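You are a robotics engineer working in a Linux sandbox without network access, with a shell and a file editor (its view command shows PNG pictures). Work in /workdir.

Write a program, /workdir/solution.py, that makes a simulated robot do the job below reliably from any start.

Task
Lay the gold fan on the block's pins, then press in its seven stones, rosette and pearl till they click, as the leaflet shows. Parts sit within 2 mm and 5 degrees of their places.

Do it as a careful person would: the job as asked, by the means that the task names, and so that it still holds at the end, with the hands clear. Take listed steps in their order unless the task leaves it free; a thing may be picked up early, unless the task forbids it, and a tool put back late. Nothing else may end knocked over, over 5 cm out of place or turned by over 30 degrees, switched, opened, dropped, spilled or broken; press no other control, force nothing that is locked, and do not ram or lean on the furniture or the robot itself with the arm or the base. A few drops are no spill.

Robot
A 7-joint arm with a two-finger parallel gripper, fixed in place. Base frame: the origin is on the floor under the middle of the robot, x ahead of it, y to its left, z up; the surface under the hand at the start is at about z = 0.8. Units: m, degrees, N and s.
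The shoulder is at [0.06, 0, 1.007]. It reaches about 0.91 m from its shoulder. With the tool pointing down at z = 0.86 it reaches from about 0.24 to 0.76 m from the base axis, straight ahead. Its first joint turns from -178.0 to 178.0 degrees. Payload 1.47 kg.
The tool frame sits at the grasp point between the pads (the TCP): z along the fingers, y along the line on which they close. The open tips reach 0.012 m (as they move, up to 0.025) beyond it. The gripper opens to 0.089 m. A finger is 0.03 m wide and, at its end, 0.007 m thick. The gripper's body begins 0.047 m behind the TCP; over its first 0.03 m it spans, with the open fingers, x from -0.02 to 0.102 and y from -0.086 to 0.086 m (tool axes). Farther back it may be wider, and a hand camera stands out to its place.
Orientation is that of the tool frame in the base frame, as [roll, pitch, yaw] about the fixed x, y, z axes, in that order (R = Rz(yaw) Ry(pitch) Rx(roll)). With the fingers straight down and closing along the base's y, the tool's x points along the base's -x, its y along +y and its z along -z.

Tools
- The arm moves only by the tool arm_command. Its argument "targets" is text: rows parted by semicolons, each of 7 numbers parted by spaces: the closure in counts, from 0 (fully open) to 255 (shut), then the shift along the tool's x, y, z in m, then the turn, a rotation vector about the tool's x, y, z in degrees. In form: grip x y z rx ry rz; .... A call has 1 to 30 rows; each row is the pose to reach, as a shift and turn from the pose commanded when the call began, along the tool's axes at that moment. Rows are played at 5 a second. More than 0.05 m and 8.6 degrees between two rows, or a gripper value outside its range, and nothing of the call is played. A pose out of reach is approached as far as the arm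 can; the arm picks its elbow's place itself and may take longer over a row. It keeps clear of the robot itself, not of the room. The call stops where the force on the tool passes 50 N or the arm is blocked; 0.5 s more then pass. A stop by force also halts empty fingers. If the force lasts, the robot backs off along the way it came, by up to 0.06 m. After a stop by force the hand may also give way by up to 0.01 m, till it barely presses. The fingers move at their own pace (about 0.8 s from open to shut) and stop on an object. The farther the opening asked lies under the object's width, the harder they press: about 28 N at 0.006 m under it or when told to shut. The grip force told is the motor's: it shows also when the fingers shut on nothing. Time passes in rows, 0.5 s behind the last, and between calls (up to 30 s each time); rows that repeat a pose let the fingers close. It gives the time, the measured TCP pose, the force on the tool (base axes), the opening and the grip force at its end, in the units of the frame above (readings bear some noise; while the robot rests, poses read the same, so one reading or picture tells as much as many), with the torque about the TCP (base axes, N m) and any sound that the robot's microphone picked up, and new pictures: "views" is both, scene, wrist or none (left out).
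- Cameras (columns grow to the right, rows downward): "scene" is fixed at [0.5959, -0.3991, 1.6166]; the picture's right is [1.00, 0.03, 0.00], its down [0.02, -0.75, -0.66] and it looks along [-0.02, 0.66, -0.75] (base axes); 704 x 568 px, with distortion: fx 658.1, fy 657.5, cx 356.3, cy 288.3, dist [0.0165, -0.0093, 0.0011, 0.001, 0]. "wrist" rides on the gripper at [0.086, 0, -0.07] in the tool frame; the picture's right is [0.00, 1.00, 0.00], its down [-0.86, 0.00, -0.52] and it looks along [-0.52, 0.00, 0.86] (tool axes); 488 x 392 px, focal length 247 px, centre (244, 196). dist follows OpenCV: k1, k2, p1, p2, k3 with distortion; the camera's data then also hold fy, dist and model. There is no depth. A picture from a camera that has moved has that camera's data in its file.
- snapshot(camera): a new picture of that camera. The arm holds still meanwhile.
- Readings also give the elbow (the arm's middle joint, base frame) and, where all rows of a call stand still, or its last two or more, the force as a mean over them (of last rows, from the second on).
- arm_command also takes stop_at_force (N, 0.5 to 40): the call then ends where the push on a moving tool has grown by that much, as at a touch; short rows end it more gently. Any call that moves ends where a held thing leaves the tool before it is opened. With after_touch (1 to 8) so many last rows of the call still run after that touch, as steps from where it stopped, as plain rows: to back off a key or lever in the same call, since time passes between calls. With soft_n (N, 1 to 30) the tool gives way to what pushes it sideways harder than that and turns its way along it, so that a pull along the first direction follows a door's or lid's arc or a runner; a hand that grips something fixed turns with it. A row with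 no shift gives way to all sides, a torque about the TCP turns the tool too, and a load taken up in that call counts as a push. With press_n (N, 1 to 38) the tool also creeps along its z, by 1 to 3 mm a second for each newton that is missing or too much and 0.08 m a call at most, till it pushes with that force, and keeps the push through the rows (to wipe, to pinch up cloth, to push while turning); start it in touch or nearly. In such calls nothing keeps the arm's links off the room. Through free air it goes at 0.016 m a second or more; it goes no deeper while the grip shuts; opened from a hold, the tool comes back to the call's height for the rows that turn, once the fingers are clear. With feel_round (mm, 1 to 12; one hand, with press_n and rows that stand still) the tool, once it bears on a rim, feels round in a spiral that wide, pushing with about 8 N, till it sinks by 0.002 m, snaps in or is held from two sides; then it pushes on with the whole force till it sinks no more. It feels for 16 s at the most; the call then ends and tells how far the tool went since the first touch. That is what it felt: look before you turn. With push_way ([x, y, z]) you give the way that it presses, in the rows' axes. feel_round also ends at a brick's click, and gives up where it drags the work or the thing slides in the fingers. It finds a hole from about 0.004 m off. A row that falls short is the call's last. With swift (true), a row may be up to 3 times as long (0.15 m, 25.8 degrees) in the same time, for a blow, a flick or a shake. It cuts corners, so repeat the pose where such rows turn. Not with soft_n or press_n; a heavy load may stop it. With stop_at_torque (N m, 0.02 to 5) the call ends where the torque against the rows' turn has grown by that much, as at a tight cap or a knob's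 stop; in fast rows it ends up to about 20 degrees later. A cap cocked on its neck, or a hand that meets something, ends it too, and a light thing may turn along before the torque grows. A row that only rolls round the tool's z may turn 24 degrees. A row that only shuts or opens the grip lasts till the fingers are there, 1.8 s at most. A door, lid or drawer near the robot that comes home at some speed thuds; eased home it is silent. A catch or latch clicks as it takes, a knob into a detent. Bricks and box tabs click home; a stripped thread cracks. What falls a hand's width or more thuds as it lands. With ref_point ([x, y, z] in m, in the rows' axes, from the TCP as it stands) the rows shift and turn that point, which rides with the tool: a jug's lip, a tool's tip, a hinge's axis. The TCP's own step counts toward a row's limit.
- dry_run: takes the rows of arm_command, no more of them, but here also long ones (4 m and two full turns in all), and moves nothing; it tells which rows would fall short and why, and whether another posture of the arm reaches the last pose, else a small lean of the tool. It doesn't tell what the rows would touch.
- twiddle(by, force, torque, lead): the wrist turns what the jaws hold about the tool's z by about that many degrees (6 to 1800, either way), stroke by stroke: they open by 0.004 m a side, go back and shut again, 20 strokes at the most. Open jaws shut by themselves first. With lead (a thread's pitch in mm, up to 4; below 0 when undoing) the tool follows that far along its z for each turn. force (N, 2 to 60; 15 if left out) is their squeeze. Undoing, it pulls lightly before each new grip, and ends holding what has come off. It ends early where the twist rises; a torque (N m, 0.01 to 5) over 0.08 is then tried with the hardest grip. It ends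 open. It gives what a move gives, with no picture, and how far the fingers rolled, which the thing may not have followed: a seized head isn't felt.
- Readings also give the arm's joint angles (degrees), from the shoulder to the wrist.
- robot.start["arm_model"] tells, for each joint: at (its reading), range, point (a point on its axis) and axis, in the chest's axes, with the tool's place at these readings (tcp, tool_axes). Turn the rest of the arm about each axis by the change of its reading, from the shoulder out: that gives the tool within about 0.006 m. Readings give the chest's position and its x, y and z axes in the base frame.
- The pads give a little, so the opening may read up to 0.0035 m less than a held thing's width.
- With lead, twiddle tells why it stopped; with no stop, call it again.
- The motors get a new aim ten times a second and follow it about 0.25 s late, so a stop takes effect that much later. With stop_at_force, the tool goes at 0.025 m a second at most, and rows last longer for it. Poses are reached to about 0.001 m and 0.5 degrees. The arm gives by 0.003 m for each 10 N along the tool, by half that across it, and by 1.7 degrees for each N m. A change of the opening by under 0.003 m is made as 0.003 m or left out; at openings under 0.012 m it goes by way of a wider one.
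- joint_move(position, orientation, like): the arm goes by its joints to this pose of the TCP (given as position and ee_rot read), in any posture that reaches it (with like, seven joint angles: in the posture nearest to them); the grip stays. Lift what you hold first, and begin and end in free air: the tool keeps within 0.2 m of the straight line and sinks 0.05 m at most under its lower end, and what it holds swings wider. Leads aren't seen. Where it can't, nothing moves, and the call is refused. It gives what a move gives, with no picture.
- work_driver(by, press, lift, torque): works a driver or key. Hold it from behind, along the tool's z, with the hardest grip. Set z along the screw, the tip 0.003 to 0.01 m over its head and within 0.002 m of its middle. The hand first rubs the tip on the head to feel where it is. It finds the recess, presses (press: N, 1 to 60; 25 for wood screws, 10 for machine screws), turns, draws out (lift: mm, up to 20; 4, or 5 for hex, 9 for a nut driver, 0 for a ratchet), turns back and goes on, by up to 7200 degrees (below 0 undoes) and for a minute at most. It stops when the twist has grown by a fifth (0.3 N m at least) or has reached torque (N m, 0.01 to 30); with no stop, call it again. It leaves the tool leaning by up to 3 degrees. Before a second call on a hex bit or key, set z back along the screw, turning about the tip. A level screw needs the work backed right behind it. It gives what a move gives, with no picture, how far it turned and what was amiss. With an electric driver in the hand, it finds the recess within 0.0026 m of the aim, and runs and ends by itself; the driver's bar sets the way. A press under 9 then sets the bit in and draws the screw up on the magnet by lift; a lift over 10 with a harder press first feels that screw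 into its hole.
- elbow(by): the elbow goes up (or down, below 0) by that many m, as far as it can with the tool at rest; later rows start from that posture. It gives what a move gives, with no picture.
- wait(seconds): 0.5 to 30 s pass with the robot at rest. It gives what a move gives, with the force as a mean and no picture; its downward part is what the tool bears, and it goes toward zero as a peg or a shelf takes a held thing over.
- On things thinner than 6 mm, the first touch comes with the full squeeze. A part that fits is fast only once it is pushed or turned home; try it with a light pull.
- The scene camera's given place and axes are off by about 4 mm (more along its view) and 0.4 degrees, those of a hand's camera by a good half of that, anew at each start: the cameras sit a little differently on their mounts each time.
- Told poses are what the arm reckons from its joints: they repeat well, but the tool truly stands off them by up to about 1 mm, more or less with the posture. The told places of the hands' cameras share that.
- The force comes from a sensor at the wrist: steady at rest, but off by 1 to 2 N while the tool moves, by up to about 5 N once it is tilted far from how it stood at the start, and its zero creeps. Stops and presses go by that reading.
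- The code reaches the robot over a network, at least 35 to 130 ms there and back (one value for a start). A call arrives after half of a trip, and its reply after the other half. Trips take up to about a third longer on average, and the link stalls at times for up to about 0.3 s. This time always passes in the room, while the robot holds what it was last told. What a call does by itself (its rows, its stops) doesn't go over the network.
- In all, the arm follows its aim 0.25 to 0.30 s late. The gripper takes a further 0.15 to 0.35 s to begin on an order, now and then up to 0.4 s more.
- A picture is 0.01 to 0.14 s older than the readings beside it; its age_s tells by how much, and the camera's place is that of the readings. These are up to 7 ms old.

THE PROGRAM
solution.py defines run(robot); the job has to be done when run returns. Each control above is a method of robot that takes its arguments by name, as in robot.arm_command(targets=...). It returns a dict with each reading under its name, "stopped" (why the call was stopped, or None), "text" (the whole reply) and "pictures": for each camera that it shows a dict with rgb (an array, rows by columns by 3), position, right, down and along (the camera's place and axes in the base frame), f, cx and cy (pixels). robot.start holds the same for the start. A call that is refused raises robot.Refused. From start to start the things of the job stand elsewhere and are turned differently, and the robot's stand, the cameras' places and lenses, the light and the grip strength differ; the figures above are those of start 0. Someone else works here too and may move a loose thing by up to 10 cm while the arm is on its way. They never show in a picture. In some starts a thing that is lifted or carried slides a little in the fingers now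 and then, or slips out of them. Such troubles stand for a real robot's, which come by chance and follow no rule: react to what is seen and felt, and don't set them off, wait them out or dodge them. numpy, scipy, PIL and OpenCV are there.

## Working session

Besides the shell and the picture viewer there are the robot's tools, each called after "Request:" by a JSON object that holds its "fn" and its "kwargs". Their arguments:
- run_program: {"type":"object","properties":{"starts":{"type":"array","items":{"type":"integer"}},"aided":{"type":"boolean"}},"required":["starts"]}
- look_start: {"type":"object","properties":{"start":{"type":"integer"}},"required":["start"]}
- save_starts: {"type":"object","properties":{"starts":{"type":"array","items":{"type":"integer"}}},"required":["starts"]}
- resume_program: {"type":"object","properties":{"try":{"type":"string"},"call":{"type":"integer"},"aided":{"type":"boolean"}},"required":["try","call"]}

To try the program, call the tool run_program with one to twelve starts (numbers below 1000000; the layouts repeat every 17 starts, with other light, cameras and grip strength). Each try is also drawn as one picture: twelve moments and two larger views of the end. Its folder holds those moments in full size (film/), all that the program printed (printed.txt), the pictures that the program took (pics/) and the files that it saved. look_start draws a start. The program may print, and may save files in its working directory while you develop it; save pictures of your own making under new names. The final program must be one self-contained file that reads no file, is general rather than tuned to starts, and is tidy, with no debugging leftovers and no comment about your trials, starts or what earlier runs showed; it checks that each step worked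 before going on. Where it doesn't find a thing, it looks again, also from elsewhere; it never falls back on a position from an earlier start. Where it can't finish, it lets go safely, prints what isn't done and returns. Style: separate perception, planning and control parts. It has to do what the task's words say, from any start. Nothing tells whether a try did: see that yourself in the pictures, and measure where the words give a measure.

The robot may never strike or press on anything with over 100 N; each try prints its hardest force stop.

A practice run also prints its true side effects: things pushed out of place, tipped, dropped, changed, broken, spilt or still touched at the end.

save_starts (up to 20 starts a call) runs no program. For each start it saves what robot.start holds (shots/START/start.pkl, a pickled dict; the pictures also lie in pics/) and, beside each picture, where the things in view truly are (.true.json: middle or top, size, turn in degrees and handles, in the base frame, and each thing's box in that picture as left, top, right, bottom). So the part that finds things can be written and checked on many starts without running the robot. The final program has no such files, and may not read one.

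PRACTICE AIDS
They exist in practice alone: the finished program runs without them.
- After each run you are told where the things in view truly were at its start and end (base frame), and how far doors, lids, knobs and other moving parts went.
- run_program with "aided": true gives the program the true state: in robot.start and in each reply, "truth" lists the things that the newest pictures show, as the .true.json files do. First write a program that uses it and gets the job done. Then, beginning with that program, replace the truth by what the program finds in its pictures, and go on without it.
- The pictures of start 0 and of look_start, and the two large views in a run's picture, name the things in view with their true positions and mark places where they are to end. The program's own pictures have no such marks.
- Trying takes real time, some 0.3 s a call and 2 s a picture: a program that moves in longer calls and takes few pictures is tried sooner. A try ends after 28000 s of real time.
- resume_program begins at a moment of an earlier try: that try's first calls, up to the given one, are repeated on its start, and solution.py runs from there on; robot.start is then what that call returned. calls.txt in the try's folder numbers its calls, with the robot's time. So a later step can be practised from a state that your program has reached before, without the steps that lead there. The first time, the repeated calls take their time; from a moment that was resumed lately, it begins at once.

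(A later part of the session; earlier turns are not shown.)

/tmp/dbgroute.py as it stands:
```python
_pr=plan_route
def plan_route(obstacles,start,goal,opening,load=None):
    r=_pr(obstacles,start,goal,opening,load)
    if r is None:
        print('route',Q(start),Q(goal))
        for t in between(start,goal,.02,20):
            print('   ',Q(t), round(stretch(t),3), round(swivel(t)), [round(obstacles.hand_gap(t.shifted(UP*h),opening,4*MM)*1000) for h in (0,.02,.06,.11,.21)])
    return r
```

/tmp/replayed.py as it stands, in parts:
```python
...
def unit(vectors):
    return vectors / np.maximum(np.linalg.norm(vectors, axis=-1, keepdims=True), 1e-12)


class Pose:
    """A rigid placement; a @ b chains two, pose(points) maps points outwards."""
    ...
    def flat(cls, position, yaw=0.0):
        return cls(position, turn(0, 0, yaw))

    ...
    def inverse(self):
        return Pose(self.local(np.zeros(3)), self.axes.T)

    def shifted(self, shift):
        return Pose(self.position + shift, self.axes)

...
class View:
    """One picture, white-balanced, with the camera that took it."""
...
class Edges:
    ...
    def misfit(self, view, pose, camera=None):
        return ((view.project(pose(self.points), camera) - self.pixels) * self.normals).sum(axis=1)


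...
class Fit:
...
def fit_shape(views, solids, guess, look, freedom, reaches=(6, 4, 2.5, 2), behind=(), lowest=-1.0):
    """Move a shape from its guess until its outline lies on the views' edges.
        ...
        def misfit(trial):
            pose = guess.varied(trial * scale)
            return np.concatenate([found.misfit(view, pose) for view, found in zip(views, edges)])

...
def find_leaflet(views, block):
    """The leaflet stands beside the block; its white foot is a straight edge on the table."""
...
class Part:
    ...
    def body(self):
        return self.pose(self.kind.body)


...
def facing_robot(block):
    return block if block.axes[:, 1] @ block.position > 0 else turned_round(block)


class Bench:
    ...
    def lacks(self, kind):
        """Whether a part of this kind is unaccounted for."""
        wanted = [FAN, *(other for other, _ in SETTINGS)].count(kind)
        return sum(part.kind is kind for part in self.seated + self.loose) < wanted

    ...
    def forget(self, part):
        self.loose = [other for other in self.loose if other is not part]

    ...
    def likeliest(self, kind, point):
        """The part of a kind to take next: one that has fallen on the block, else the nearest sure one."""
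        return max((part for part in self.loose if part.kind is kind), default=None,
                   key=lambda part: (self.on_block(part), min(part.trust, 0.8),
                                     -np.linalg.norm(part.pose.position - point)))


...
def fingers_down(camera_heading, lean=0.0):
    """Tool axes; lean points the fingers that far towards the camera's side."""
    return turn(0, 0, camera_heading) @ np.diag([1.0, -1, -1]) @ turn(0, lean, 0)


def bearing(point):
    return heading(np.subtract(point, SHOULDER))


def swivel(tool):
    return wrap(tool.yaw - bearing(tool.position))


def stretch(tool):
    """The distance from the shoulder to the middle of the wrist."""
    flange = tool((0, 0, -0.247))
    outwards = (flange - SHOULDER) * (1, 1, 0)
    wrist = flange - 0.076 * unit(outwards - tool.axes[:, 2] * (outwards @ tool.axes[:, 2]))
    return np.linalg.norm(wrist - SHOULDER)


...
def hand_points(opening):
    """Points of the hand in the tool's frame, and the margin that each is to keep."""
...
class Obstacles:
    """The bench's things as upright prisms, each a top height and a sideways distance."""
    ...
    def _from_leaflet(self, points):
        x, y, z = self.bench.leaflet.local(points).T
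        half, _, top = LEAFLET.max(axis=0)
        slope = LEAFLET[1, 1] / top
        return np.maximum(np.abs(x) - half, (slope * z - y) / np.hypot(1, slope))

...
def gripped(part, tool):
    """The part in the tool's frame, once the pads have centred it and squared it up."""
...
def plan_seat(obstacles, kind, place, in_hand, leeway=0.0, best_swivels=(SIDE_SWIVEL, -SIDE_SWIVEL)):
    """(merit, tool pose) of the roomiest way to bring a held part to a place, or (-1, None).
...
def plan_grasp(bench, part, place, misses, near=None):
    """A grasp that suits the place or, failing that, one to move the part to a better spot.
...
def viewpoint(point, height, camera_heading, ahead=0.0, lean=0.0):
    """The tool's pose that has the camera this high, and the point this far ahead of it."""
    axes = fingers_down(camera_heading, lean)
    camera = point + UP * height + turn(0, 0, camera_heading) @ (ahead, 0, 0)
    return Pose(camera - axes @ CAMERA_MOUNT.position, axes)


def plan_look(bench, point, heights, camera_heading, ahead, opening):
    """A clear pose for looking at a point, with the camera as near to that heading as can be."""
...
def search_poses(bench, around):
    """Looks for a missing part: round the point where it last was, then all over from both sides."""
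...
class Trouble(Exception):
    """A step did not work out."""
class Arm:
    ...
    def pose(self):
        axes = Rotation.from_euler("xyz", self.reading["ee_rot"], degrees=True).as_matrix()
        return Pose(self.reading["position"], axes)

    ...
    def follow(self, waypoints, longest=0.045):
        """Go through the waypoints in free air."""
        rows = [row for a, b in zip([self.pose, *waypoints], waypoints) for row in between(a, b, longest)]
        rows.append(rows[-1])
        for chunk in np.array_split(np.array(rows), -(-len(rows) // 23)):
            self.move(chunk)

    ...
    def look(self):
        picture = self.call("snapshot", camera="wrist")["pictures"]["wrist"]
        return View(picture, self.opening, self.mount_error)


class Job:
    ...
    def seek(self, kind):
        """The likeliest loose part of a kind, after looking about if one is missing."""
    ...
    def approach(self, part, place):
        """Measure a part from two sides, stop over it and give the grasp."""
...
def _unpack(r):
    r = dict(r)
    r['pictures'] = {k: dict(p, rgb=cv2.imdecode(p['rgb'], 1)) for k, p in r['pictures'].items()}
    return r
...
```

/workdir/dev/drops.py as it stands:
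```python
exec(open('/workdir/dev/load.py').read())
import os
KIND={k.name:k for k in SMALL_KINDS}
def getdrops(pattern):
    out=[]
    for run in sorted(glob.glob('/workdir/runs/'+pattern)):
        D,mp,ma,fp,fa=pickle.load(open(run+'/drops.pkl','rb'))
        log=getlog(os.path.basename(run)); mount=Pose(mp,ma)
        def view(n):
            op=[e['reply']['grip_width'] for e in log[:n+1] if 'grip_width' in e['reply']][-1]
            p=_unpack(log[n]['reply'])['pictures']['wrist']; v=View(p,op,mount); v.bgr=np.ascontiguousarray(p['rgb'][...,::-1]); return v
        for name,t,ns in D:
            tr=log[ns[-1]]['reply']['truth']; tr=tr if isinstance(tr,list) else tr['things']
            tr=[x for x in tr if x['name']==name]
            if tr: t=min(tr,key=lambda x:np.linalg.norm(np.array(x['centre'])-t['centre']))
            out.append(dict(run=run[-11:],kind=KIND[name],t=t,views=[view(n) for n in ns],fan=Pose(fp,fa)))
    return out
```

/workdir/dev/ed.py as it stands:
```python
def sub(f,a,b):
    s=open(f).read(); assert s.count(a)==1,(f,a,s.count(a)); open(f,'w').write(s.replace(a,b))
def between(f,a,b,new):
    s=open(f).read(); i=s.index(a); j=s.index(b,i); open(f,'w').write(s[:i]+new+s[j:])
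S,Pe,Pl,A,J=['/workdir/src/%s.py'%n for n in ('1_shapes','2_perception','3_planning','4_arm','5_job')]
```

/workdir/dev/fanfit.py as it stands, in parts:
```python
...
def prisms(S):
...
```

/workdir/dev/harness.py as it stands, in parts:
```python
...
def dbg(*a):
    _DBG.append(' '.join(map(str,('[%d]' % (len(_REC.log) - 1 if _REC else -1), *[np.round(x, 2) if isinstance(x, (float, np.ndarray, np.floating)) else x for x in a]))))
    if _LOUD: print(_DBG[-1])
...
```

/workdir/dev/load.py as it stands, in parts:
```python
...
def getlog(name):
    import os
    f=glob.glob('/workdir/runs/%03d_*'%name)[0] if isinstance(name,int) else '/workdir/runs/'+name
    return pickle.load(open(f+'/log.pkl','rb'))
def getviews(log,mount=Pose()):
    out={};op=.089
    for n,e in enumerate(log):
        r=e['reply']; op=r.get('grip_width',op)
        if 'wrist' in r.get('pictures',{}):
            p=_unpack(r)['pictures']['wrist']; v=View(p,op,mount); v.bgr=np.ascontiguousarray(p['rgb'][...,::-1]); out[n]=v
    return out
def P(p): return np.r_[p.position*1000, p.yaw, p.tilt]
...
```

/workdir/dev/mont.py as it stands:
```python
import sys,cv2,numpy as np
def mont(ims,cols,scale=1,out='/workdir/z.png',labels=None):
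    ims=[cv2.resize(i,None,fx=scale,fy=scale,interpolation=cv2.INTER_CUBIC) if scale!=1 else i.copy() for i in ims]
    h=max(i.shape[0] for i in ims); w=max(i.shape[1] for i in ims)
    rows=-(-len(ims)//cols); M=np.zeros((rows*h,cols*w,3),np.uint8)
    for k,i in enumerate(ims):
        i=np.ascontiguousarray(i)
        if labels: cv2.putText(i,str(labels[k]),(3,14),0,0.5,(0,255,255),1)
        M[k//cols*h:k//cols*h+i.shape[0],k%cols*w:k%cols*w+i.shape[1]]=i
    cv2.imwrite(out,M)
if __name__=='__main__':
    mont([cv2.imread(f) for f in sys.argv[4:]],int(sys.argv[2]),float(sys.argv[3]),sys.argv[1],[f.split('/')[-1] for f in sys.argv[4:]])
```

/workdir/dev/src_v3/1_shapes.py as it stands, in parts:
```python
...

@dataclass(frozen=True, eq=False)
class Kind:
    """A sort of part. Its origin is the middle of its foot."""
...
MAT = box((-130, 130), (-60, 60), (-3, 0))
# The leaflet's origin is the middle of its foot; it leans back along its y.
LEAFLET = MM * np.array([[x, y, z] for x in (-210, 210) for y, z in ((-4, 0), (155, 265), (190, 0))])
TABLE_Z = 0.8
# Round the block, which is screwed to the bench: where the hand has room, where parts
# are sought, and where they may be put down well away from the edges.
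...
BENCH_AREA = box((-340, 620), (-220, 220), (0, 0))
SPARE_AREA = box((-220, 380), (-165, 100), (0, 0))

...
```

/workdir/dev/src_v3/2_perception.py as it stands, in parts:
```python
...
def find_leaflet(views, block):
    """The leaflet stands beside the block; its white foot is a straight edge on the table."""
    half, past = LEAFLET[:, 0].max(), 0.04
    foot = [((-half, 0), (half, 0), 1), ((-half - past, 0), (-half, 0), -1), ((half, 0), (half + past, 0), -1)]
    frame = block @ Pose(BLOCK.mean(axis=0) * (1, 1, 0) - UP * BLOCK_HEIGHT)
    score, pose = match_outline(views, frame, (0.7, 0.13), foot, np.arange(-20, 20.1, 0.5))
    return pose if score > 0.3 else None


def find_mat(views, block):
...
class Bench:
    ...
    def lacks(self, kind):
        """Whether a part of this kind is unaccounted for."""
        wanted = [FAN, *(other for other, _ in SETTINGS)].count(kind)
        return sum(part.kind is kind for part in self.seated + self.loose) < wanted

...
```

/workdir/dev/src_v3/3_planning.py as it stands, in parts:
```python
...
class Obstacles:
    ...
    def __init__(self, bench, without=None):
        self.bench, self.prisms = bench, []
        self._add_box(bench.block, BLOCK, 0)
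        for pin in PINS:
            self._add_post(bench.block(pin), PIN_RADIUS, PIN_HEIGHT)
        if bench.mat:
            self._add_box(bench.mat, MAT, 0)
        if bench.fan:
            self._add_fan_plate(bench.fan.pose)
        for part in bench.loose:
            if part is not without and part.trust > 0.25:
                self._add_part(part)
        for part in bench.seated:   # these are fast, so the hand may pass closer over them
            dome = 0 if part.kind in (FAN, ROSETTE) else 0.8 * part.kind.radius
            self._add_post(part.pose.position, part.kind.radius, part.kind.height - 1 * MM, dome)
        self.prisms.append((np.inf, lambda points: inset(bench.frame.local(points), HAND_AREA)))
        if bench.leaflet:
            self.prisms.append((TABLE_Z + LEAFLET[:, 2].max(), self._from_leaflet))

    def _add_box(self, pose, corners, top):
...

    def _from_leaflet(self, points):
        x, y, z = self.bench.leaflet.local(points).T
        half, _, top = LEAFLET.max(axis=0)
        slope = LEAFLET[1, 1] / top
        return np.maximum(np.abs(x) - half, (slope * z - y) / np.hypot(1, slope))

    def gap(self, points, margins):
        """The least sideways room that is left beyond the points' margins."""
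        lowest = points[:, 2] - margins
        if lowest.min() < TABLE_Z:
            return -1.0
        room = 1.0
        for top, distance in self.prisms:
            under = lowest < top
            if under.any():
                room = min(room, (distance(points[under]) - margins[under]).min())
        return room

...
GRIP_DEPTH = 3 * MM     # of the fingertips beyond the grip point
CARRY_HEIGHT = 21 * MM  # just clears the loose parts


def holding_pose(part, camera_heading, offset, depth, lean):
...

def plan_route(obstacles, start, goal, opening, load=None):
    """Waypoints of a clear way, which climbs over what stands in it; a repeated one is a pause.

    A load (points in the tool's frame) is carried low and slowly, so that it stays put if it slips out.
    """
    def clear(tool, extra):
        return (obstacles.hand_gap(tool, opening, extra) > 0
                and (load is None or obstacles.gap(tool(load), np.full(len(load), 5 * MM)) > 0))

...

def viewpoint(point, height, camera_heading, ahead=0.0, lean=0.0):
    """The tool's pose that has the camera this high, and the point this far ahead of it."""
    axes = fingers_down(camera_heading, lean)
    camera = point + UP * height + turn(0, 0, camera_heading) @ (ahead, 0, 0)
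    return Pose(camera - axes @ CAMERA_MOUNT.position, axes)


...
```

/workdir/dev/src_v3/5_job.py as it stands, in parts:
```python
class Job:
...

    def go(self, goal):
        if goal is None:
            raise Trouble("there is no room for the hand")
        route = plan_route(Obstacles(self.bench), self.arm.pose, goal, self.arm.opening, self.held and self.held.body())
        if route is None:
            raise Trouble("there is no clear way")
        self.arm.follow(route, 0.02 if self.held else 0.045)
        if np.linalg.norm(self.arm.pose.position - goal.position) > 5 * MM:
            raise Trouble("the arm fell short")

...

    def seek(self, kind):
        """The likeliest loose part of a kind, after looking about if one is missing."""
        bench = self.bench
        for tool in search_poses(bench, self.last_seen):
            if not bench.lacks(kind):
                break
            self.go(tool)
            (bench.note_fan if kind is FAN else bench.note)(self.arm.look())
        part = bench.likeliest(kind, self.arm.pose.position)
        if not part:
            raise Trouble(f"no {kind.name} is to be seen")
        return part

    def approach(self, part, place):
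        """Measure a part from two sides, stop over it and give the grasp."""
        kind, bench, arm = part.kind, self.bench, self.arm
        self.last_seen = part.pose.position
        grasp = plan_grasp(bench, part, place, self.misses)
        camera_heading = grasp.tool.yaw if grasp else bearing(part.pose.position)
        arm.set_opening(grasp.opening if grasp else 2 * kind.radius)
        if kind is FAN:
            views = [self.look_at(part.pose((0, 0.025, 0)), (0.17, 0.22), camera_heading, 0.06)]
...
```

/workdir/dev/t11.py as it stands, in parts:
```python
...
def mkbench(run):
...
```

View /workdir/z.png

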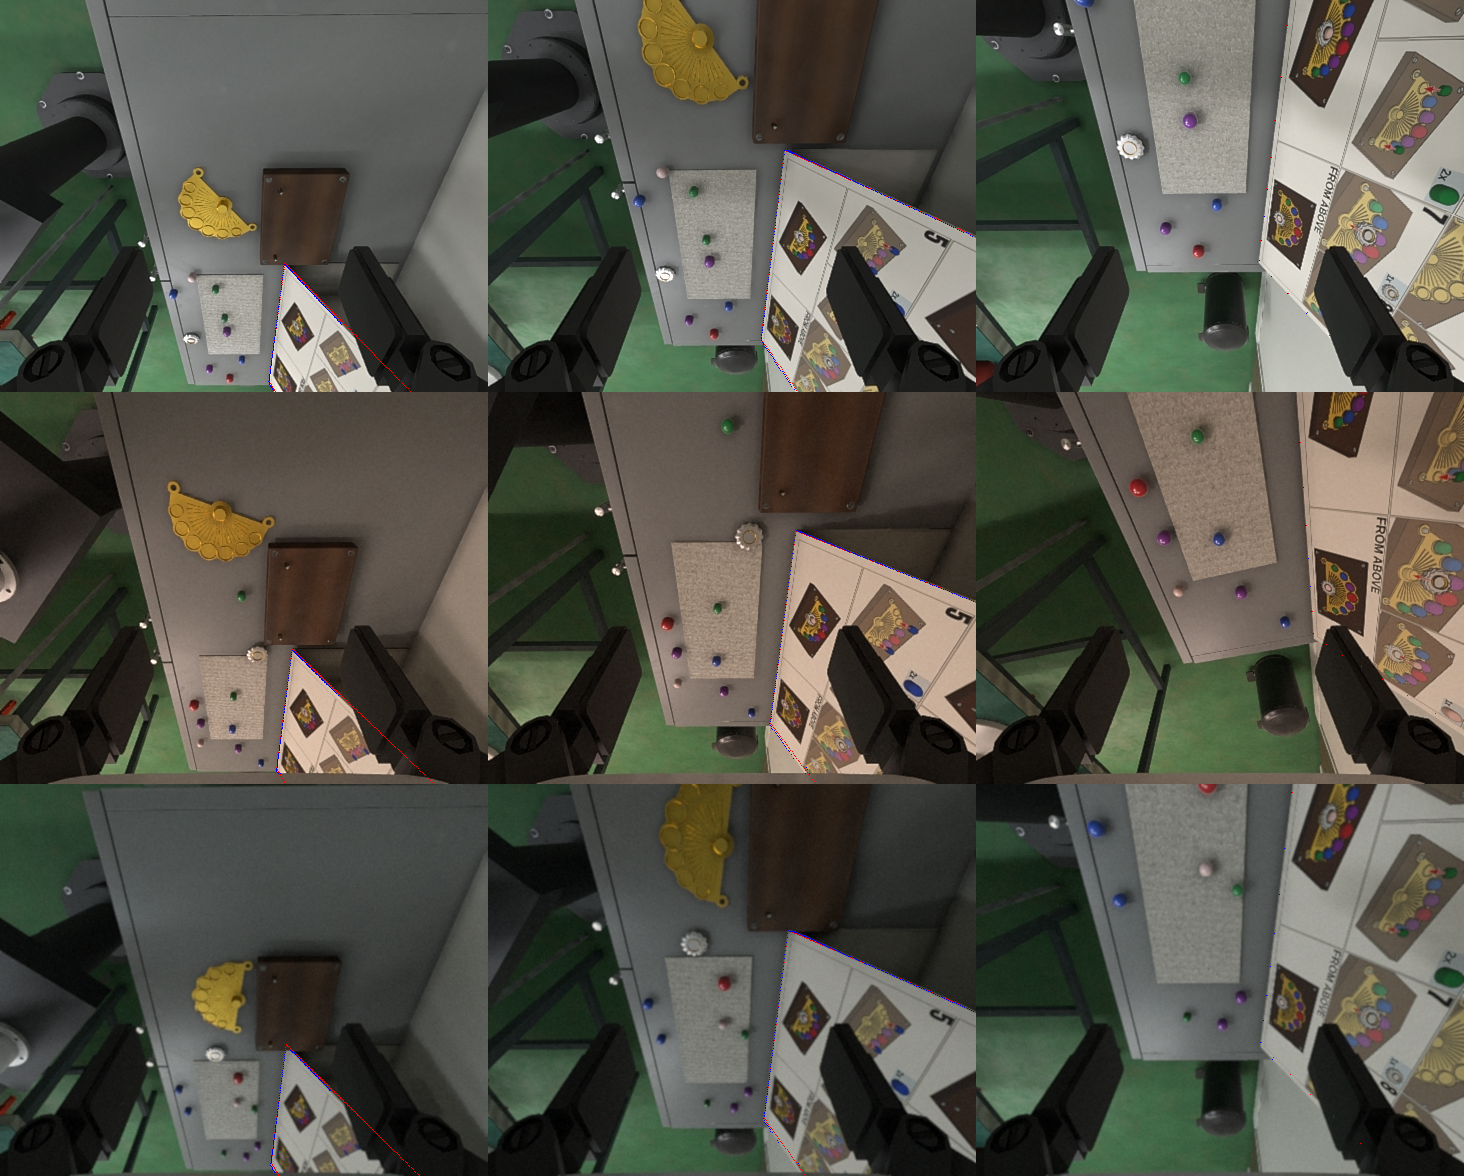

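```bash
cd /workdir; cat > /tmp/e.py <<'E'
exec(open('/workdir/dev/ed.py').read())
between(S,"# The leaflet's origin","TABLE_Z =",'''# The leaflet's origin is the middle of its foot; it leans back along its y.
LEAFLET_FACE = MM * np.array([[x, y, z] for y, z in ((-3.3, 6), (146.5, 265)) for x in (-210.5, 210.5)])
LEAFLET = np.vstack([LEAFLET_FACE, box((-210.5, 210.5), (-3.3, 190), (0, 0))])
''')
between(S,"# Round the block, which","SPARE_AREA =",'''# Round the block, which is screwed to the bench: where the hand has room, the bench's top,
# and where parts may be put down well away from its edges.
HAND_AREA = box((-320, 620), (-380, 190), (0, 0))
BENCH_AREA = box((-258, 538), (-196, 213), (0, 0))
''')
sub(Pe,'''    return pose if score > 0.3 else None

''','''    if score < 0.3:
        return None
    return fit_shape(views, [LEAFLET_FACE], pose, "bright", (20, 5, 0, 0, 0, 1), (24, 12, 6, 3, 2)).pose

''')
between(Pl,"    def _from_leaflet","    def gap(",'''    def _from_leaflet(self, points):
        local = self.bench.leaflet.local(points)
        foot, right, top = LEAFLET_FACE[:3]
        front = (local - foot) @ unit(np.cross(right - foot, top - foot))
        return np.maximum(np.abs(local[:, 0]) - right[0], np.maximum(front, foot[1] - local[:, 1])) - self.berth

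''')
E
python3 /tmp/e.py; cat > dev/v7.py <<'E'
exec(open('/workdir/dev/load.py').read())
import os,re
for run in sorted(glob.glob('/workdir/runs/'+sys.argv[1])):
    if not os.path.exists(run+'/dbg.txt'): continue
    log=getlog(os.path.basename(run)); d=open(run+'/dbg.txt').read()
    try:
        blk=np.array(re.search(r'block \[([^]]*)\]',d).group(1).split(),float); mt=np.array(re.search(r'mount \[([^]]*)\]',d).group(1).split(),float)
    except Exception: continue
    fr=facing_robot(Pose.flat(blk[:3]/1000,blk[3]))
    op=.089; sn=[]
    for n,e in enumerate(log):
        op=e['reply'].get('grip_width',op)
        if n and 'wrist' in e['reply'].get('pictures',{}): sn.append((n,op))
    def view(k): return View(_unpack(log[k[0]]['reply'])['pictures']['wrist'],k[1],Pose(mt/1000))
    L=find_leaflet([view(k) for k in sn[:3]],fr); out=[]
    if L is None: print(run[-11:],'NONE'); continue
    for k in sn[3::2]:
        v=view(k); f=fit_shape([v],[LEAFLET_FACE],L,'bright',(10,5,0,0,0,1),(16,8,4,2))
        if f.edges[0].sought>60:
            # left-edge points only
            e=f.edges[0]; m=e.misfit(v,L); left=(e.points[:,0]<-.2)&(np.abs(e.misfit(v,f.pose))<.7)
            if left.sum()>25: out.append('%d:%.0f'%(k[0],(L.inverse()@f.pose).position[0]*1000))
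            elif f.support<.4: out.append('%d:?%.1f'%(k[0],f.support))
    print(run[-11:],P(fr.inverse()@L)[[0,1,3]],' '.join(out),flush=True)
E
(OMP_NUM_THREADS=1 python3 dev/v7.py '02[1-3]_*' > /tmp/o1 & OMP_NUM_THREADS=1 python3 dev/v7.py '02[46]_*' > /tmp/o2; wait); cat /tmp/o1 /tmp/o2 | cut -c1-170
```

```text
021_start25 [315.99  21.8   -0.02] 
022_start21 [314.59  20.21  -0.22] 9:-1 39:-0 48:-0 83:0 92:-0 108:-0 133:-0
022_start30 [301.61  11.24  -0.89] 9:-1
022_start34 [314.89  21.54  -0.08] 189:0 206:-0 534:-1
023_start21 [315.19  20.84  -0.16] 9:-1
023_start30 [301.74  11.21  -0.87] 9:-0
023_start34 [314.55  21.47  -0.1 ] 
024_start35 [314.48  20.94  -0.04] 9:-1
024_start36 [302.84  11.56  -1.89] 9:-0
024_start37 [304.29  17.93  -1.02] 9:-2
024_start38 [316.41  21.41   0.06] 9:0
024_start39 [314.47  20.53  -0.13] 
024_start40 [314.44  18.99  -0.18] 9:-1
024_start41 [314.65  20.35  -0.12] 33:1
024_start42 [314.57  19.77  -0.08] 
024_start43 [315.69  20.58  -0.03] 19:1
024_start44 [313.75  21.19  -0.22] 9:-2
024_start45 [314.19  19.99  -0.08] 9:-1
024_start46 [312.54  20.44   1.32] 
026_start47 [302.9   10.95  -0.88] 9:0
026_start48 [314.15  21.55  -0.24] 9:-2 124:2
026_start49 [292.01  20.78  -0.82] 9:0 19:1 116:1
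026_start50 [314.56  19.95   0.02] 9:-0
026_start51 [315.    19.89   0.04] 134:-0
026_start52 [314.77  22.    -0.07] 9:-3 52:5 174:0 210:0 234:2
026_start53 [303.17  12.06  -1.76] 9:0 144:?0.0 166:?0.1 194:?0.1 203:?0.2 208:?0.1 236:?0.0 245:?0.1 250:?0.1 278:?0.1 287:?0.1 292:?0.1 297:?0.1 320:?0.1 329:?0.1 334:?
026_start54 [304.01  17.39  -1.28] 9:-1 50:0 116:-3 122:-0 127:-1 174:0
```

```bash
cd /workdir; ls runs/024_start35/film; cat > dev/v8.py <<'E'
import cv2,glob,sys,numpy as np
sift=cv2.SIFT_create(); bf=cv2.BFMatcher()
for run in sorted(r for p in sys.argv[1:] for r in glob.glob('/workdir/runs/'+p)):
    fs=sorted(f for f in glob.glob(run+'/film/*') if 'wrist' not in f)
    ims=[cv2.imread(f,0) for f in fs]; ims=[i for i in ims if i is not None and i.shape==ims[0].shape]
    if len(ims)<6: continue
    h,w=ims[0].shape; out=[]
    best=None
    for a in ims[:2]:
      m=np.zeros_like(a); m[int(.12*h):int(.5*h),int(.2*w):int(.52*w)]=255
      k0,d0=sift.detectAndCompute(a,m)
      for b in ims[-3:]:
        k1,d1=sift.detectAndCompute(b,None)
        g=[x for x,y in bf.knnMatch(d0,d1,k=2) if x.distance<.6*y.distance]
        D=np.array([np.subtract(k1[x.trainIdx].pt,k0[x.queryIdx].pt) for x in g])
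        if len(g)>20 and (best is None or len(g)>best[0]*.7): best=(len(g),np.median(D,axis=0).round(2))
    print(run[-11:],best)
E
OMP_NUM_THREADS=1 python3 dev/v8.py '01[5-9]_*' '02*' | awk '{printf "%s | ", $0} NR%3==0{print ""}' | sed 's/array//g'
```

```text
00_0s.png
01_25s.png
02_46s.png
03_74s.png
04_107s.png
05_127s.png
06_160s.png
07_188s.png
08_238s.png
09_295s.png
10_349s.png
11_429s.png
/015_start0 None | 016_start17 None | 017_start17 (25, ([0.01, 0.  ])) | 
018_start18 (141, ([-0.,  0.])) | 018_start19 (133, ([0., 0.])) | 018_start20 (44, ([-0.01,  0.01])) | 
018_start21 (52, ([-0., -0.])) | 018_start22 (28, ([-0.02,  0.01])) | 018_start23 (132, ([-0.,  0.])) | 
019_start18 (92, ([-0.01, -0.01])) | 019_start21 (51, ([-0.02,  0.01])) | 019_start24 (54, ([-0.  , -0.01])) | 
019_start25 None | 019_start26 (46, ([-0.,  0.])) | 019_start27 None | 
019_start28 None | 019_start29 (82, ([ 0., -0.])) | 019_start30 None | 
019_start31 None | 019_start32 (180, ([-0.,  0.])) | 019_start33 (26, ([0.  , 0.01])) | 
020_start24 (56, ([0.01, 0.  ])) | 020_start25 (21, ([ 0.  , -0.05])) | 020_start32 (152, ([-0.,  0.])) | 
020_start33 None | 021_start25 None | 022_start21 (42, ([-0.  ,  0.02])) | 
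022_start30 (33, ([ 0.01, -0.01])) | 022_start34 (22, ([-0.,  0.])) | 023_start21 (48, ([-0.02,  0.01])) | 
023_start30 (26, ([ 0., -0.])) | 023_start34 (40, ([0.  , 0.01])) | 024_start35 None | 
024_start36 (60, ([-0., -0.])) | 024_start37 (95, ([-0.01, -0.  ])) | 024_start38 (44, ([0.01, 0.01])) | 
024_start39 (101, ([-0.,  0.])) | 024_start40 (47, ([-0.01,  0.  ])) | 024_start41 (56, ([ 0.01, -0.01])) | 
024_start42 None | 024_start43 (34, ([ 0.01, -0.01])) | 024_start44 (39, ([ 0.  , -0.01])) | 
024_start45 None | 024_start46 None | 025_start47 None | 
025_start48 None | 025_start49 None | 025_start50 (69, ([ 0., -0.])) | 
025_start51 (21, ([-0.  , -0.01])) | 025_start52 None | 025_start53 (113, ([ 0.46, -0.29])) | 
025_start54 None | 026_start47 None | 026_start48 None | 
026_start49 None | 026_start50 (165, ([-0.,  0.])) | 026_start51 (42, ([-0.,  0.])) | 
026_start52 None | 026_start53 (88, ([24.71, -7.53])) | 026_start54 (26, ([-0.02, -0.04])) | 
027_start53 (143, ([ 0.  , -0.01])) | 
```

```bash
cd /workdir; cat > /tmp/e.py <<'E'
exec(open('/workdir/dev/ed.py').read())
sub(Pl,'''        if bench.leaflet:
            self.prisms.append((TABLE_Z + LEAFLET[:, 2].max(), self._from_leaflet))
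''','')
between(Pl,"    def _from_leaflet","@dataclass\nclass Grasp",'''    def _from_leaflet(self, points):
        local = self.bench.leaflet.local(points)
        foot, right, top = LEAFLET_FACE[:3]
        front = (local - foot) @ unit(np.cross(right - foot, top - foot))
        return np.maximum(np.abs(local[:, 0]) - right[0], np.maximum(front, foot[1] - local[:, 1]))

    def gap(self, points, margins, berth=2 * MM):
        """The least sideways room that is left beyond the points' margins; the leaflet gets a berth as well."""
        lowest = points[:, 2] - margins
        if lowest.min() < TABLE_Z:
            return -1.0
        leaflet = (TABLE_Z + LEAFLET[:, 2].max() + berth, lambda under: self._from_leaflet(under) - berth)
        room = 1.0
        for top, distance in self.prisms + [leaflet] * bool(self.bench.leaflet):
            under = lowest < top
            if under.any():
                room = min(room, (distance(points[under]) - margins[under]).min())
        return room

    def hand_gap(self, tool, opening, extra=0.0, berth=2 * MM):
        points, margins = hand_points(round(opening, 3))
        return self.gap(tool(points), margins + extra, berth)


''')
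between(Pl,"def plan_route(","def viewpoint(",'''def climb_over(obstacles, corners, opening, load):
    """Tool poses along the corners, each lifted over what stands in its way."""
    def clear(tool, extra, berth):
        return (obstacles.hand_gap(tool, opening, extra, berth) > 0
                and (load is None or obstacles.gap(tool(load), np.full(len(load), 5 * MM), berth) > 0))

    def lift_needed(tool, from_end):
        least = 0 if load is None else max(TABLE_Z + CARRY_HEIGHT - tool(load)[:, 2].min(), 0)
        lifts = least + MM * np.array([0, 3, 6, 9, 13, 18, 24, 32, 45, 60, 80, 110, 150, 210])
        berth = min(0.25 * from_end, TRAVEL_BERTH)
        return next((lift for extra in (4 * MM, 0) for lift in lifts
                     if clear(tool.shifted(UP * lift), extra, berth - extra / 2)), 1.0)

    step = (12 if load is None else 4) * MM
    line = corners[:1] + [tool for a, b in zip(corners, corners[1:]) for tool in between(a, b, step, 2.5)]
    index = np.arange(len(line))
    ramp = 0.7 * step * np.maximum(np.abs(index[:, None] - index) - 3, 0)
    needed = [lift_needed(tool, step * min(count, len(line) - 1 - count)) for count, tool in enumerate(line)]
    return [tool.shifted(UP * lift) for tool, lift in zip(line, (needed - ramp).max(axis=1))]


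def plan_route(obstacles, start, goal, opening, load=None):
    """Waypoints of a clear way, straight or by the bench's front, whichever is lower; a repeated one is a pause.

    A load (points in the tool's frame) is carried low and slowly, so that it stays put if it slips out.
    """
    def in_lane(tool, y):
        spot = obstacles.bench.frame.local(tool.position)
        return Pose(obstacles.bench.frame((spot[0], min(spot[1], y), spot[2])), tool.axes)

    low, high = sorted((start.position[2], goal.position[2]))
    best, lowest = None, np.inf
    for rise in (0.04, 0) if load is None else (0,):
        first, last = (Pose((*tool.position[:2], max(tool.position[2], min(high, low + rise)) if load is None else low),
                            tool.axes) for tool in (start, goal))
        turn_there = [Pose(last.position, axes) for axes in (first.axes, fingers_down(first.yaw), fingers_down(last.yaw))]
        lanes = [[in_lane(first, y), in_lane(last, y)] for y in (-0.06, -0.12)]
        for via in ([], *lanes, turn_there):
            line = climb_over(obstacles, [first, *via, last], opening, load)
            top = max(tool.position[2] for tool in line)
            if max(map(stretch, line)) < max(LONGEST_REACH, stretch(start)) + 2 * MM and top < lowest - 0.015:
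                best, lowest = [line[0], *line[:-1:3], line[-1], line[-1], goal], top
            if lowest < high + (0.05 if load is None else 0.025):
                return best
    return best


''')
sub(Pl,"CARRY_HEIGHT = 21 * MM  # just clears the loose parts\n","CARRY_HEIGHT = 21 * MM  # just clears the loose parts\nTRAVEL_BERTH = 14 * MM  # from the leaflet, once the hand is under way\n")
sub(Pe,'''        return sum(part.kind is kind for part in self.seated + self.loose) < wanted''','''        return sum(part.kind is kind and part.trust > 0.3 for part in self.seated + self.loose) < wanted''')
between(J,"    def seek(","    def approach(",'''    def seek(self, kind):
        """The likeliest loose part of a kind, after looking about if one is missing."""
        bench, views = self.bench, []
        for tool in search_poses(bench, self.last_seen):
            route = bench.lacks(kind) and self.route_to(tool)
            if route:
                self.arm.follow(route)
                views.append(self.arm.look())
                (bench.note_fan if kind is FAN else bench.note)(views[-1])
        if bench.lacks(kind) and len(views) > 4:
            bench.leaflet = find_leaflet(views, bench.frame) or bench.leaflet
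        part = bench.likeliest(kind, self.arm.pose.position)
        if not part:
            raise Trouble(f"no {kind.name} is to be seen")
        return part

''')
sub(J,'''    def go(self, goal):
        if goal is None:
            raise Trouble("there is no room for the hand")
        route = plan_route(Obstacles(self.bench), self.arm.pose, goal, self.arm.opening, self.held and self.held.body())
''','''    def route_to(self, goal):
        return plan_route(Obstacles(self.bench), self.arm.pose, goal, self.arm.opening, self.held and self.held.body())

    def go(self, goal):
        if goal is None:
            raise Trouble("there is no room for the hand")
        route = self.route_to(goal)
''')
E
python3 /tmp/e.py; cat dev/t11.py; ls dev
```

```text
exec(open('/workdir/dev/drops.py').read())
import re,time,random
def nums(s): return np.array(s.split(),float)
def mkbench(run):
    L=open(run+'/dbg.txt').read().splitlines(); parts=[]
    for l in L:
        m=re.match(r'\[\d+\] block \[([^\]]*)\]',l)
        if m and not parts: v=nums(m.group(1)); b=Bench(facing_robot(Pose.flat(v[:3]/1000,v[3])))
        m=re.match(r'\[\d+\] leaflet \[([^\]]*)\] mat \[([^\]]*)\]',l)
        if m: b.leaflet=b.frame@Pose(nums(m.group(1))/1000); b.mat=b.frame@Pose(nums(m.group(2))/1000)
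        m=re.match(r'\[\d+\] (\w+(?: stone)?) 2 \[([^\]]*)\]',l)
        if m and m.group(1)!='fan': last=Part(KIND[m.group(1)],Pose.flat(nums(m.group(2))[:3]/1000,nums(m.group(2))[3]))
        if '] high' in l: parts.append(last)
    return b,parts[-9:]
if len(sys.argv)>3: exec(open('/tmp/dbgroute.py').read())
rnd=random.Random(int(sys.argv[1])); runs=sorted(glob.glob('/workdir/runs/024_*'))
for it in range(int(sys.argv[2])):
    run=rnd.choice(runs); b,parts=mkbench(run); i=rnd.randrange(9); kind,spot=SETTINGS[i]
    b.seated=[Part(FAN,b.block)]+[Part(k,b.block@Pose(s)) for k,s in SETTINGS[:i]]; b.loose=parts[i+1:]
    place=b.block@Pose(spot)
    while True:
        if rnd.random()<.5: p=place.position+[rnd.gauss(0,.025),rnd.gauss(0,.025),0]
        else: u=rnd.random(); p=place.position*u+parts[i].pose.position*(1-u)+[rnd.gauss(0,.02),rnd.gauss(0,.02),0]
        tilt=0 if kind is ROSETTE else rnd.choice([0,90,90,90,112,180])
        part=Part(kind,Pose(p)); part.pose=resting(part,b,tilt,rnd.uniform(0,360))
        lv=b.level(part.body()*.8+.2*part.grip_point)
        if np.ptp(lv)<.0005 and all(np.linalg.norm((o.pose.position-part.grip_point)[:2])>o.kind.radius+kind.radius for o in b.loose+b.seated[1:] if not(o.kind is ROSETTE and kind is PEARL and 0)): break
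    s='%s %-12s tilt %3d at %s:'%(run[-7:],kind.name,tilt,(b.block.local(part.grip_point)*1000).round()); t0=time.process_time(); ok=False
    for rd in range(6):
        b.loose.append(part); g=plan_grasp(b,part,place,[]); b.forget(part)
        if not g: s+=' NO GRASP'; break
        if g.direct: ok=True; break
        held=gripped(part,g.tool); tool=g.tool.shifted(UP*.012); gp=g.tool.local(part.grip_point)*1000
        s+=' g(sw%.0f l%.0f o%.0f d%.1f)'%(swivel(g.tool),(180-g.tool.tilt)*np.sign(g.tool.axes[2,0]),gp[0],tip_reach(2*kind.radius)*1000-gp[2])
        goal=plan_put_down(b,held,tool)
        if not goal: s+=' NO SPOT'; break
        if plan_route(Obstacles(b),tool,goal.shifted(UP*.008),2*kind.radius,held.body()) is None: s+=' NO ROUTE'; break
        part=Part(kind,goal@held.pose); t=part.pose.tilt
        s+=' p(sw%.0f l%.0f t%.0f f%.0f far%.0f)'%(swivel(goal),(180-goal.tilt)*np.sign(goal.axes[2,0]),t,(part.bottom-b.level(part.grip_point))*1000,np.linalg.norm(goal.position-tool.position)*1000)
        part.pose=resting(part,b,0 if t<38 else 90 if t<102 else 112 if t<140 else 180,heading(part.pose.axes[:,2]))
    print('ok ' if ok else 'BAD',s,'%.0fs'%(time.process_time()-t0),flush=True)
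base.py
blk0.pkl
build.py
cal.py
cal0.pkl
caps.py
capture.py
drops.py
ed.py
fan.pkl
fanfit.py
geo.py
harness.py
hook.py
job1.py
job2.py
job3.py
job4.py
job5.py
job6.py
job7.py
job8.py
load.py
mont.py
recap.py
replay.py
src_v1
src_v2
src_v3
t.py
t10.py
t11.py
t2.py
t3.py
t4.py
t5.py
t6.py
t7.py
t8.py
t9.py
v1.py
v2.py
v3.py
v4.py
v5.py
v6.py
v7.py
v8.py
```

```bash
cd /workdir; cat > /tmp/e.py <<'E'
exec(open('/workdir/dev/ed.py').read())
sub(Pl,'''        return next((lift for extra in (4 * MM, 0) for lift in lifts
                     if clear(tool.shifted(UP * lift), extra, berth - extra / 2)), 1.0)''','''        return next((lift for extra in (4 * MM, 0) for lift in lifts
                     if clear(tool.shifted(UP * lift), extra, berth)), 1.0)''')
sub(Pl,"TRAVEL_BERTH = 14 * MM","TRAVEL_BERTH = 12 * MM")
sub(Pe,'''    if score < 0.3:
        return None
    return fit_shape(views, [LEAFLET_FACE], pose, "bright", (20, 5, 0, 0, 0, 1), (24, 12, 6, 3, 2)).pose
''','''    if score < 0.3:
        return None
    fit = fit_shape(views, [LEAFLET_FACE], pose, "bright", (20, 5, 1, 0.5, 0, 1), (24, 12, 6, 3, 2))
    dbg('leaflet fit', fit.support, fit.count)
    return Pose.flat((*fit.pose.position[:2], TABLE_Z), fit.pose.yaw) if fit.support > 0.4 else None
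''')
E
python3 /tmp/e.py; cat > dev/mkb.py <<'E'
exec(open('/workdir/dev/drops.py').read())
import re,os
def nums(s): return np.array(s.split(),float)
out={}
for run in sorted(glob.glob('/workdir/runs/02[346]_*')):
    log=getlog(os.path.basename(run)); d=open(run+'/dbg.txt').read()
    blk=nums(re.search(r'block \[([^]]*)\]',d).group(1)); mt=nums(re.search(r'mount \[([^]]*)\]',d).group(1))
    fr=facing_robot(Pose.flat(blk[:3]/1000,blk[3])); s=''
    for m in (Pose(),Pose(mt/1000)):
        V=getviews(log[:9],m); views=[V[n] for n in sorted(V)[1:4]]; L=find_leaflet(views,fr); s+=' %s %s'%(_DBG[-1][17:],L and P(fr.inverse()@L)[[0,1,3]])
    print(run[-11:],s); out[run]=(L.position,L.axes)
pickle.dump(out,open('/workdir/dev/leaflets.pkl','wb'))
E
OMP_NUM_THREADS=1 python3 dev/mkb.py
sed -i "s/b.leaflet=b.frame@Pose(nums(m.group(1))\/1000);/b.leaflet=Pose(*pickle.load(open('\/workdir\/dev\/leaflets.pkl','rb'))[run]);/" dev/t11.py
cat > dev/t12.py <<'E'
src=open('/workdir/dev/t11.py').read(); exec(src[:src.index('if len(sys.argv)>3')])
for run in sorted(glob.glob('/workdir/runs/'+sys.argv[1])):
    b,parts=mkbench(run)
    if len(parts)<9: continue
    b.seated=[Part(FAN,b.block)]; b.loose=list(parts); tool=Pose(b.block.position+UP*.08,fingers_down(bearing(b.block.position))); s=''; t0=time.process_time()
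    def route(a,g,op,load=None):
        ob=Obstacles(b); r=plan_route(ob,a,g,op,load)
        if r is None: return 'NONE'
        line=[t for p,q in zip([a]+r,r) for t in between(p,q,.005,1.5)]; pts=hand_points(round(op,3))[0]
        cl=min(ob._from_leaflet(t(pts)[t(pts)[:,2]<1.07]).min() for t in line)
        return '%.0f/%.0f'%((max(t.position[2] for t in r)-max(a.position[2],g.position[2]))*1000,cl*1000)
    for part,(kind,spot) in zip(parts,SETTINGS):
        place=b.block@Pose(spot); g=plan_grasp(b,part,place,[])
        if not g or not g.direct: s+=' INDIRECT' if g else ' NOGRASP'; b.forget(part); continue
        lk=plan_look(b,part.pose.position,(.14,.18,.24),g.tool.yaw,.015,g.opening)
        s+=' | '+route(tool,lk,g.opening)+' '+route(lk,g.tool.shifted(UP*.025),g.opening); b.forget(part)
        held=gripped(part,g.tool); seat=plan_seat(Obstacles(b),kind,place,held.pose)[1]
        s+=' '+route(g.tool.shifted(UP*.012),seat.shifted(UP*.016),2*kind.radius,held.body())+' sw%.0f'%swivel(seat)
        b.seated.append(Part(kind,place)); tool=seat.shifted(UP*.02)
    print(run[-7:],s,'%.0fs'%(time.process_time()-t0),flush=True)
E
(OMP_NUM_THREADS=1 python3 dev/t12.py '024_start3*' > /tmp/o1 & OMP_NUM_THREADS=1 python3 dev/t12.py '024_start4*' > /tmp/o2; wait); cat /tmp/o1 /tmp/o2
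```

```text
023_start21  0.98 430 [315.52  20.91  -0.17] 0.99 433 [315.32  20.91  -0.17]
023_start30  0.98 382 [300.21  11.28  -0.86] 0.99 389 [302.04  11.47  -0.86]
023_start34  0.93 402 [315.85  22.37  -0.1 ] 0.94 412 [314.81  21.53  -0.09]
024_start35  1.0 443 [314.12  21.87  -0.05] 0.99 445 [315.09  21.26  -0.06]
024_start36  0.96 389 [302.55  11.3   -1.92] 0.96 390 [303.01  11.49  -1.91]
024_start37  1.0 427 [303.75  18.68  -1.03] 1.0 430 [304.76  18.25  -1.03]
024_start38  0.98 435 [317.87  22.78  -0.03] 0.98 440 [316.17  21.19  -0.01]
024_start39  0.97 421 [313.42  23.85   0.1 ] 0.96 436 [314.69  21.13   0.07]
024_start40  0.97 420 [311.84  18.06  -0.07] 0.99 426 [315.    19.41  -0.09]
024_start41  0.99 436 [315.14  20.08  -0.11] 0.99 433 [314.97  20.62  -0.11]
024_start42  0.98 426 [314.3   17.41  -0.08] 0.98 415 [314.79  19.89  -0.09]
024_start43  1.0 432 [316.08  20.74  -0.  ] 1.0 431 [315.67  20.68  -0.01]
024_start44  0.88 388 [314.25  21.57  -0.2 ] 0.9 395 [314.29  21.56  -0.19]
024_start45  0.94 401 [313.16  23.14  -0.11] 0.94 419 [314.7   20.14  -0.1 ]
024_start46  0.95 417 [311.59  20.41   1.34] 0.94 414 [312.63  20.37   1.32]
026_start47  0.98 452 [304.54  11.81  -0.88] 0.98 456 [302.84  10.93  -0.89]
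026_start48  0.96 410 [311.75  22.31  -0.12] 0.95 416 [314.39  21.88  -0.13]
026_start49  0.96 440 [292.25  19.54  -0.83] 0.96 433 [292.29  20.88  -0.83]
026_start50  0.99 422 [314.19  18.9    0.03] 0.99 418 [314.6   19.98   0.03]
026_start51  0.94 405 [316.46  21.55   0.12] 0.93 406 [315.    20.03   0.14]
026_start52  0.93 446 [314.36  19.49  -0.05] 0.93 435 [314.87  22.21  -0.04]
026_start53  0.99 449 [300.65  11.75  -1.76] 0.99 449 [302.99  11.99  -1.8 ]
026_start54  0.95 417 [306.79  17.36  -1.28] 0.94 410 [304.16  17.36  -1.29]
start35  | 24/24 0/80 0/39 sw67 | 0/34 0/32 6/27 sw82 | 0/30 0/33 0/22 sw-79 | 0/22 0/32 6/14 sw41 | 0/14 0/95 0/45 sw-56 | 0/45 0/34 6/15 sw30 | 0/15 0/134 0/39 sw-27 | 45/25 0/41 0/27 sw62 | 0/38 0/32 0/25 sw-70 7s
start36  | 45/26 0/44 0/25 sw71 | 32/22 0/117 27/20 sw73 | 24/20 0/70 0/46 sw93 INDIRECT | 45/24 0/30 0/25 sw116 | 0/54 0/31 0/20 sw105 | 24/19 0/36 0/26 sw-36 | 0/54 0/92 0/40 sw83 | 0/38 0/89 0/32 sw71 10s
start37  | 45/27 0/46 6/28 sw69 | 9/19 0/46 14/20 sw77 | 45/18 0/39 0/31 sw97 | 0/44 0/30 6/11 sw31 | 0/9 0/32 0/27 sw-60 | 0/36 0/82 0/19 sw7 | 45/20 0/105 0/30 sw-31 | 0/24 0/29 1/25 sw57 | 0/40 0/109 0/34 sw69 11s
start38  | 0/50 0/92 0/31 sw71 | 32/19 0/33 0/28 sw73 | 0/31 0/36 0/23 sw-87 | 0/23 0/25 0/15 sw33 | 0/14 0/135 0/74 sw115 INDIRECT | 0/53 0/121 14/26 sw-36 | 0/26 0/110 22/20 sw-68 | 18/20 0/20 0/28 sw70 14s
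start39  | 6/26 0/72 0/39 sw67 | 0/42 0/77 0/25 sw82 | 0/29 0/45 0/25 sw-67 | 0/23 0/100 0/13 sw41 | 0/14 0/39 0/33 sw-56 | 24/26 0/54 0/15 sw30 | 0/15 0/98 0/32 sw-27 | 18/27 0/31 0/25 sw61 | 45/29 0/31 0/26 sw-71 11s
start40  | 32/28 0/30 0/25 sw69 | 24/19 0/110 0/30 sw77 | 32/19 0/30 6/21 sw-84 | 45/19 0/32 6/14 sw37 | 0/13 0/40 0/27 sw119 | 0/63 0/37 0/15 sw26 | 0/14 0/30 0/25 sw-33 | 0/37 0/123 0/37 sw57 | 45/31 0/32 0/27 sw69 9s
start41  | 0/55 0/161 0/39 sw68 | 0/19 3/19 0/22 sw-97 | 0/24 0/58 0/21 sw-79 | 32/21 0/73 6/14 sw43 | 0/14 0/89 0/45 sw-57 | 0/36 0/39 0/15 sw32 | 0/15 0/38 0/31 sw-28 | 0/30 0/50 0/27 sw62 | 32/28 0/35 0/26 sw-70 8s
start42  | 0/24 0/60 0/32 sw69 | 0/35 0/38 27/16 sw72 | 45/18 0/34 0/21 sw-84 | 0/21 0/36 14/14 sw37 | 0/13 13/16 6/23 sw100 | 0/38 0/39 6/15 sw26 | 0/14 0/56 0/27 sw-33 | 24/26 0/30 9/25 sw57 | 0/44 0/104 0/34 sw69 10s
start43  | 0/52 0/132 0/32 sw69 | 45/20 0/38 0/26 sw77 | 0/30 0/51 0/22 sw-84 | 45/19 0/70 0/14 sw37 | 0/13 0/151 0/78 sw118 | 0/56 0/33 0/15 sw26 | 0/17 0/67 0/28 sw-33 | 45/25 0/30 1/26 sw57 | 0/28 0/24 0/21 sw68 8s
start44  | 0/35 0/118 14/22 sw69 | 0/31 0/37 0/29 sw78 | 0/28 0/30 0/21 sw-83 | 45/19 0/41 0/13 sw37 | 0/14 0/87 14/22 sw119 | 0/46 0/34 0/14 sw26 | 0/16 0/116 0/27 sw-32 | 0/38 0/72 0/30 sw57 | 3/26 0/32 0/26 sw69 7s
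start45  | 6/24 0/51 0/27 sw71 | 3/26 0/67 0/29 sw73 | 0/29 0/125 0/21 sw-88 | 0/21 0/31 0/13 sw32 | 0/13 0/80 0/54 sw115 | 0/58 0/49 0/15 sw21 | 0/14 0/40 0/27 sw-37 | 6/25 0/107 0/29 sw82 | 0/39 0/38 13/29 sw70 8s
start46  | 32/28 0/33 14/27 sw68 | 0/41 0/162 6/26 sw83 | 0/26 0/128 6/18 sw-79 | 0/18 0/105 0/12 sw31 | 9/11 0/108 0/41 sw-57 | 0/41 0/133 6/13 sw38 | 0/10 0/56 0/27 sw-28 | 0/32 0/38 9/27 sw62 | 3/27 0/30 0/26 sw68 9s
```

```bash
cd /workdir; (OMP_NUM_THREADS=1 python3 dev/t11.py 11 70 > /tmp/o1 & OMP_NUM_THREADS=1 python3 dev/t11.py 12 70 > /tmp/o2; wait); cat /tmp/o1 /tmp/o2 | grep -c ^ok; cat /tmp/o1 /tmp/o2 | grep -v ^ok | cut -c1-250;  cat /tmp/o1 /tmp/o2 | grep -o '[0-9]*s$' | sort -n | tail -4
```

```text
126
BAD start45 purple stone tilt 180 at [ 91.  11. -12.]: NO GRASP 11s
BAD start36 blue stone   tilt 112 at [413. -53. -13.]: g(sw-124 l0 o-8 d4.5) p(sw72 l32 t80 f0 far94) g(sw86 l-6 o-5 d3.0) p(sw70 l58 t26 f1 far27) g(sw-39 l0 o0 d6.0) p(sw-45 l0 t0 f0 far12) g(sw-41 l0 o0 d6.0) p(sw-41 l0 t0 f0 far12) g(sw-41 l0 o0 
BAD start43 pearl        tilt 180 at [ 89.  19. -14.]: NO GRASP 7s
BAD start42 blue stone   tilt   0 at [319.  22. -12.]: NO GRASP 6s
BAD start37 blue stone   tilt 112 at [245.   8. -13.]: NO GRASP 3s
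BAD start42 blue stone   tilt   0 at [158.   9. -12.]: NO GRASP 6s
BAD start38 purple stone tilt 112 at [105.  36. -12.]: NO GRASP 6s
BAD start40 green stone  tilt  90 at [ 44. -10.   6.]: NO GRASP 8s
BAD start36 blue stone   tilt  90 at [147.  -3. -12.]: g(sw-1 l42 o-8 d2.0) p(sw-43 l0 t90 f-0 far50) g(sw46 l0 o-8 d6.0) p(sw68 l58 t32 f0 far106) g(sw-41 l0 o0 d6.0) p(sw-40 l0 t0 f0 far16) g(sw-36 l0 o0 d6.0) p(sw-42 l0 t0 f0 far12) g(sw-36 l0 o0 
BAD start42 green stone  tilt  90 at [68. 69.  6.]: NO GRASP 5s
BAD start36 green stone  tilt 180 at [ 86. -16. -14.]: NO GRASP 8s
BAD start40 blue stone   tilt  90 at [ 88.  11. -12.]: NO GRASP 6s
BAD start43 green stone  tilt  90 at [104.   4. -13.]: NO GRASP 4s
BAD start36 green stone  tilt  90 at [-14.  29.  10.]: NO GRASP 6s
13s
13s
14s
16s
```

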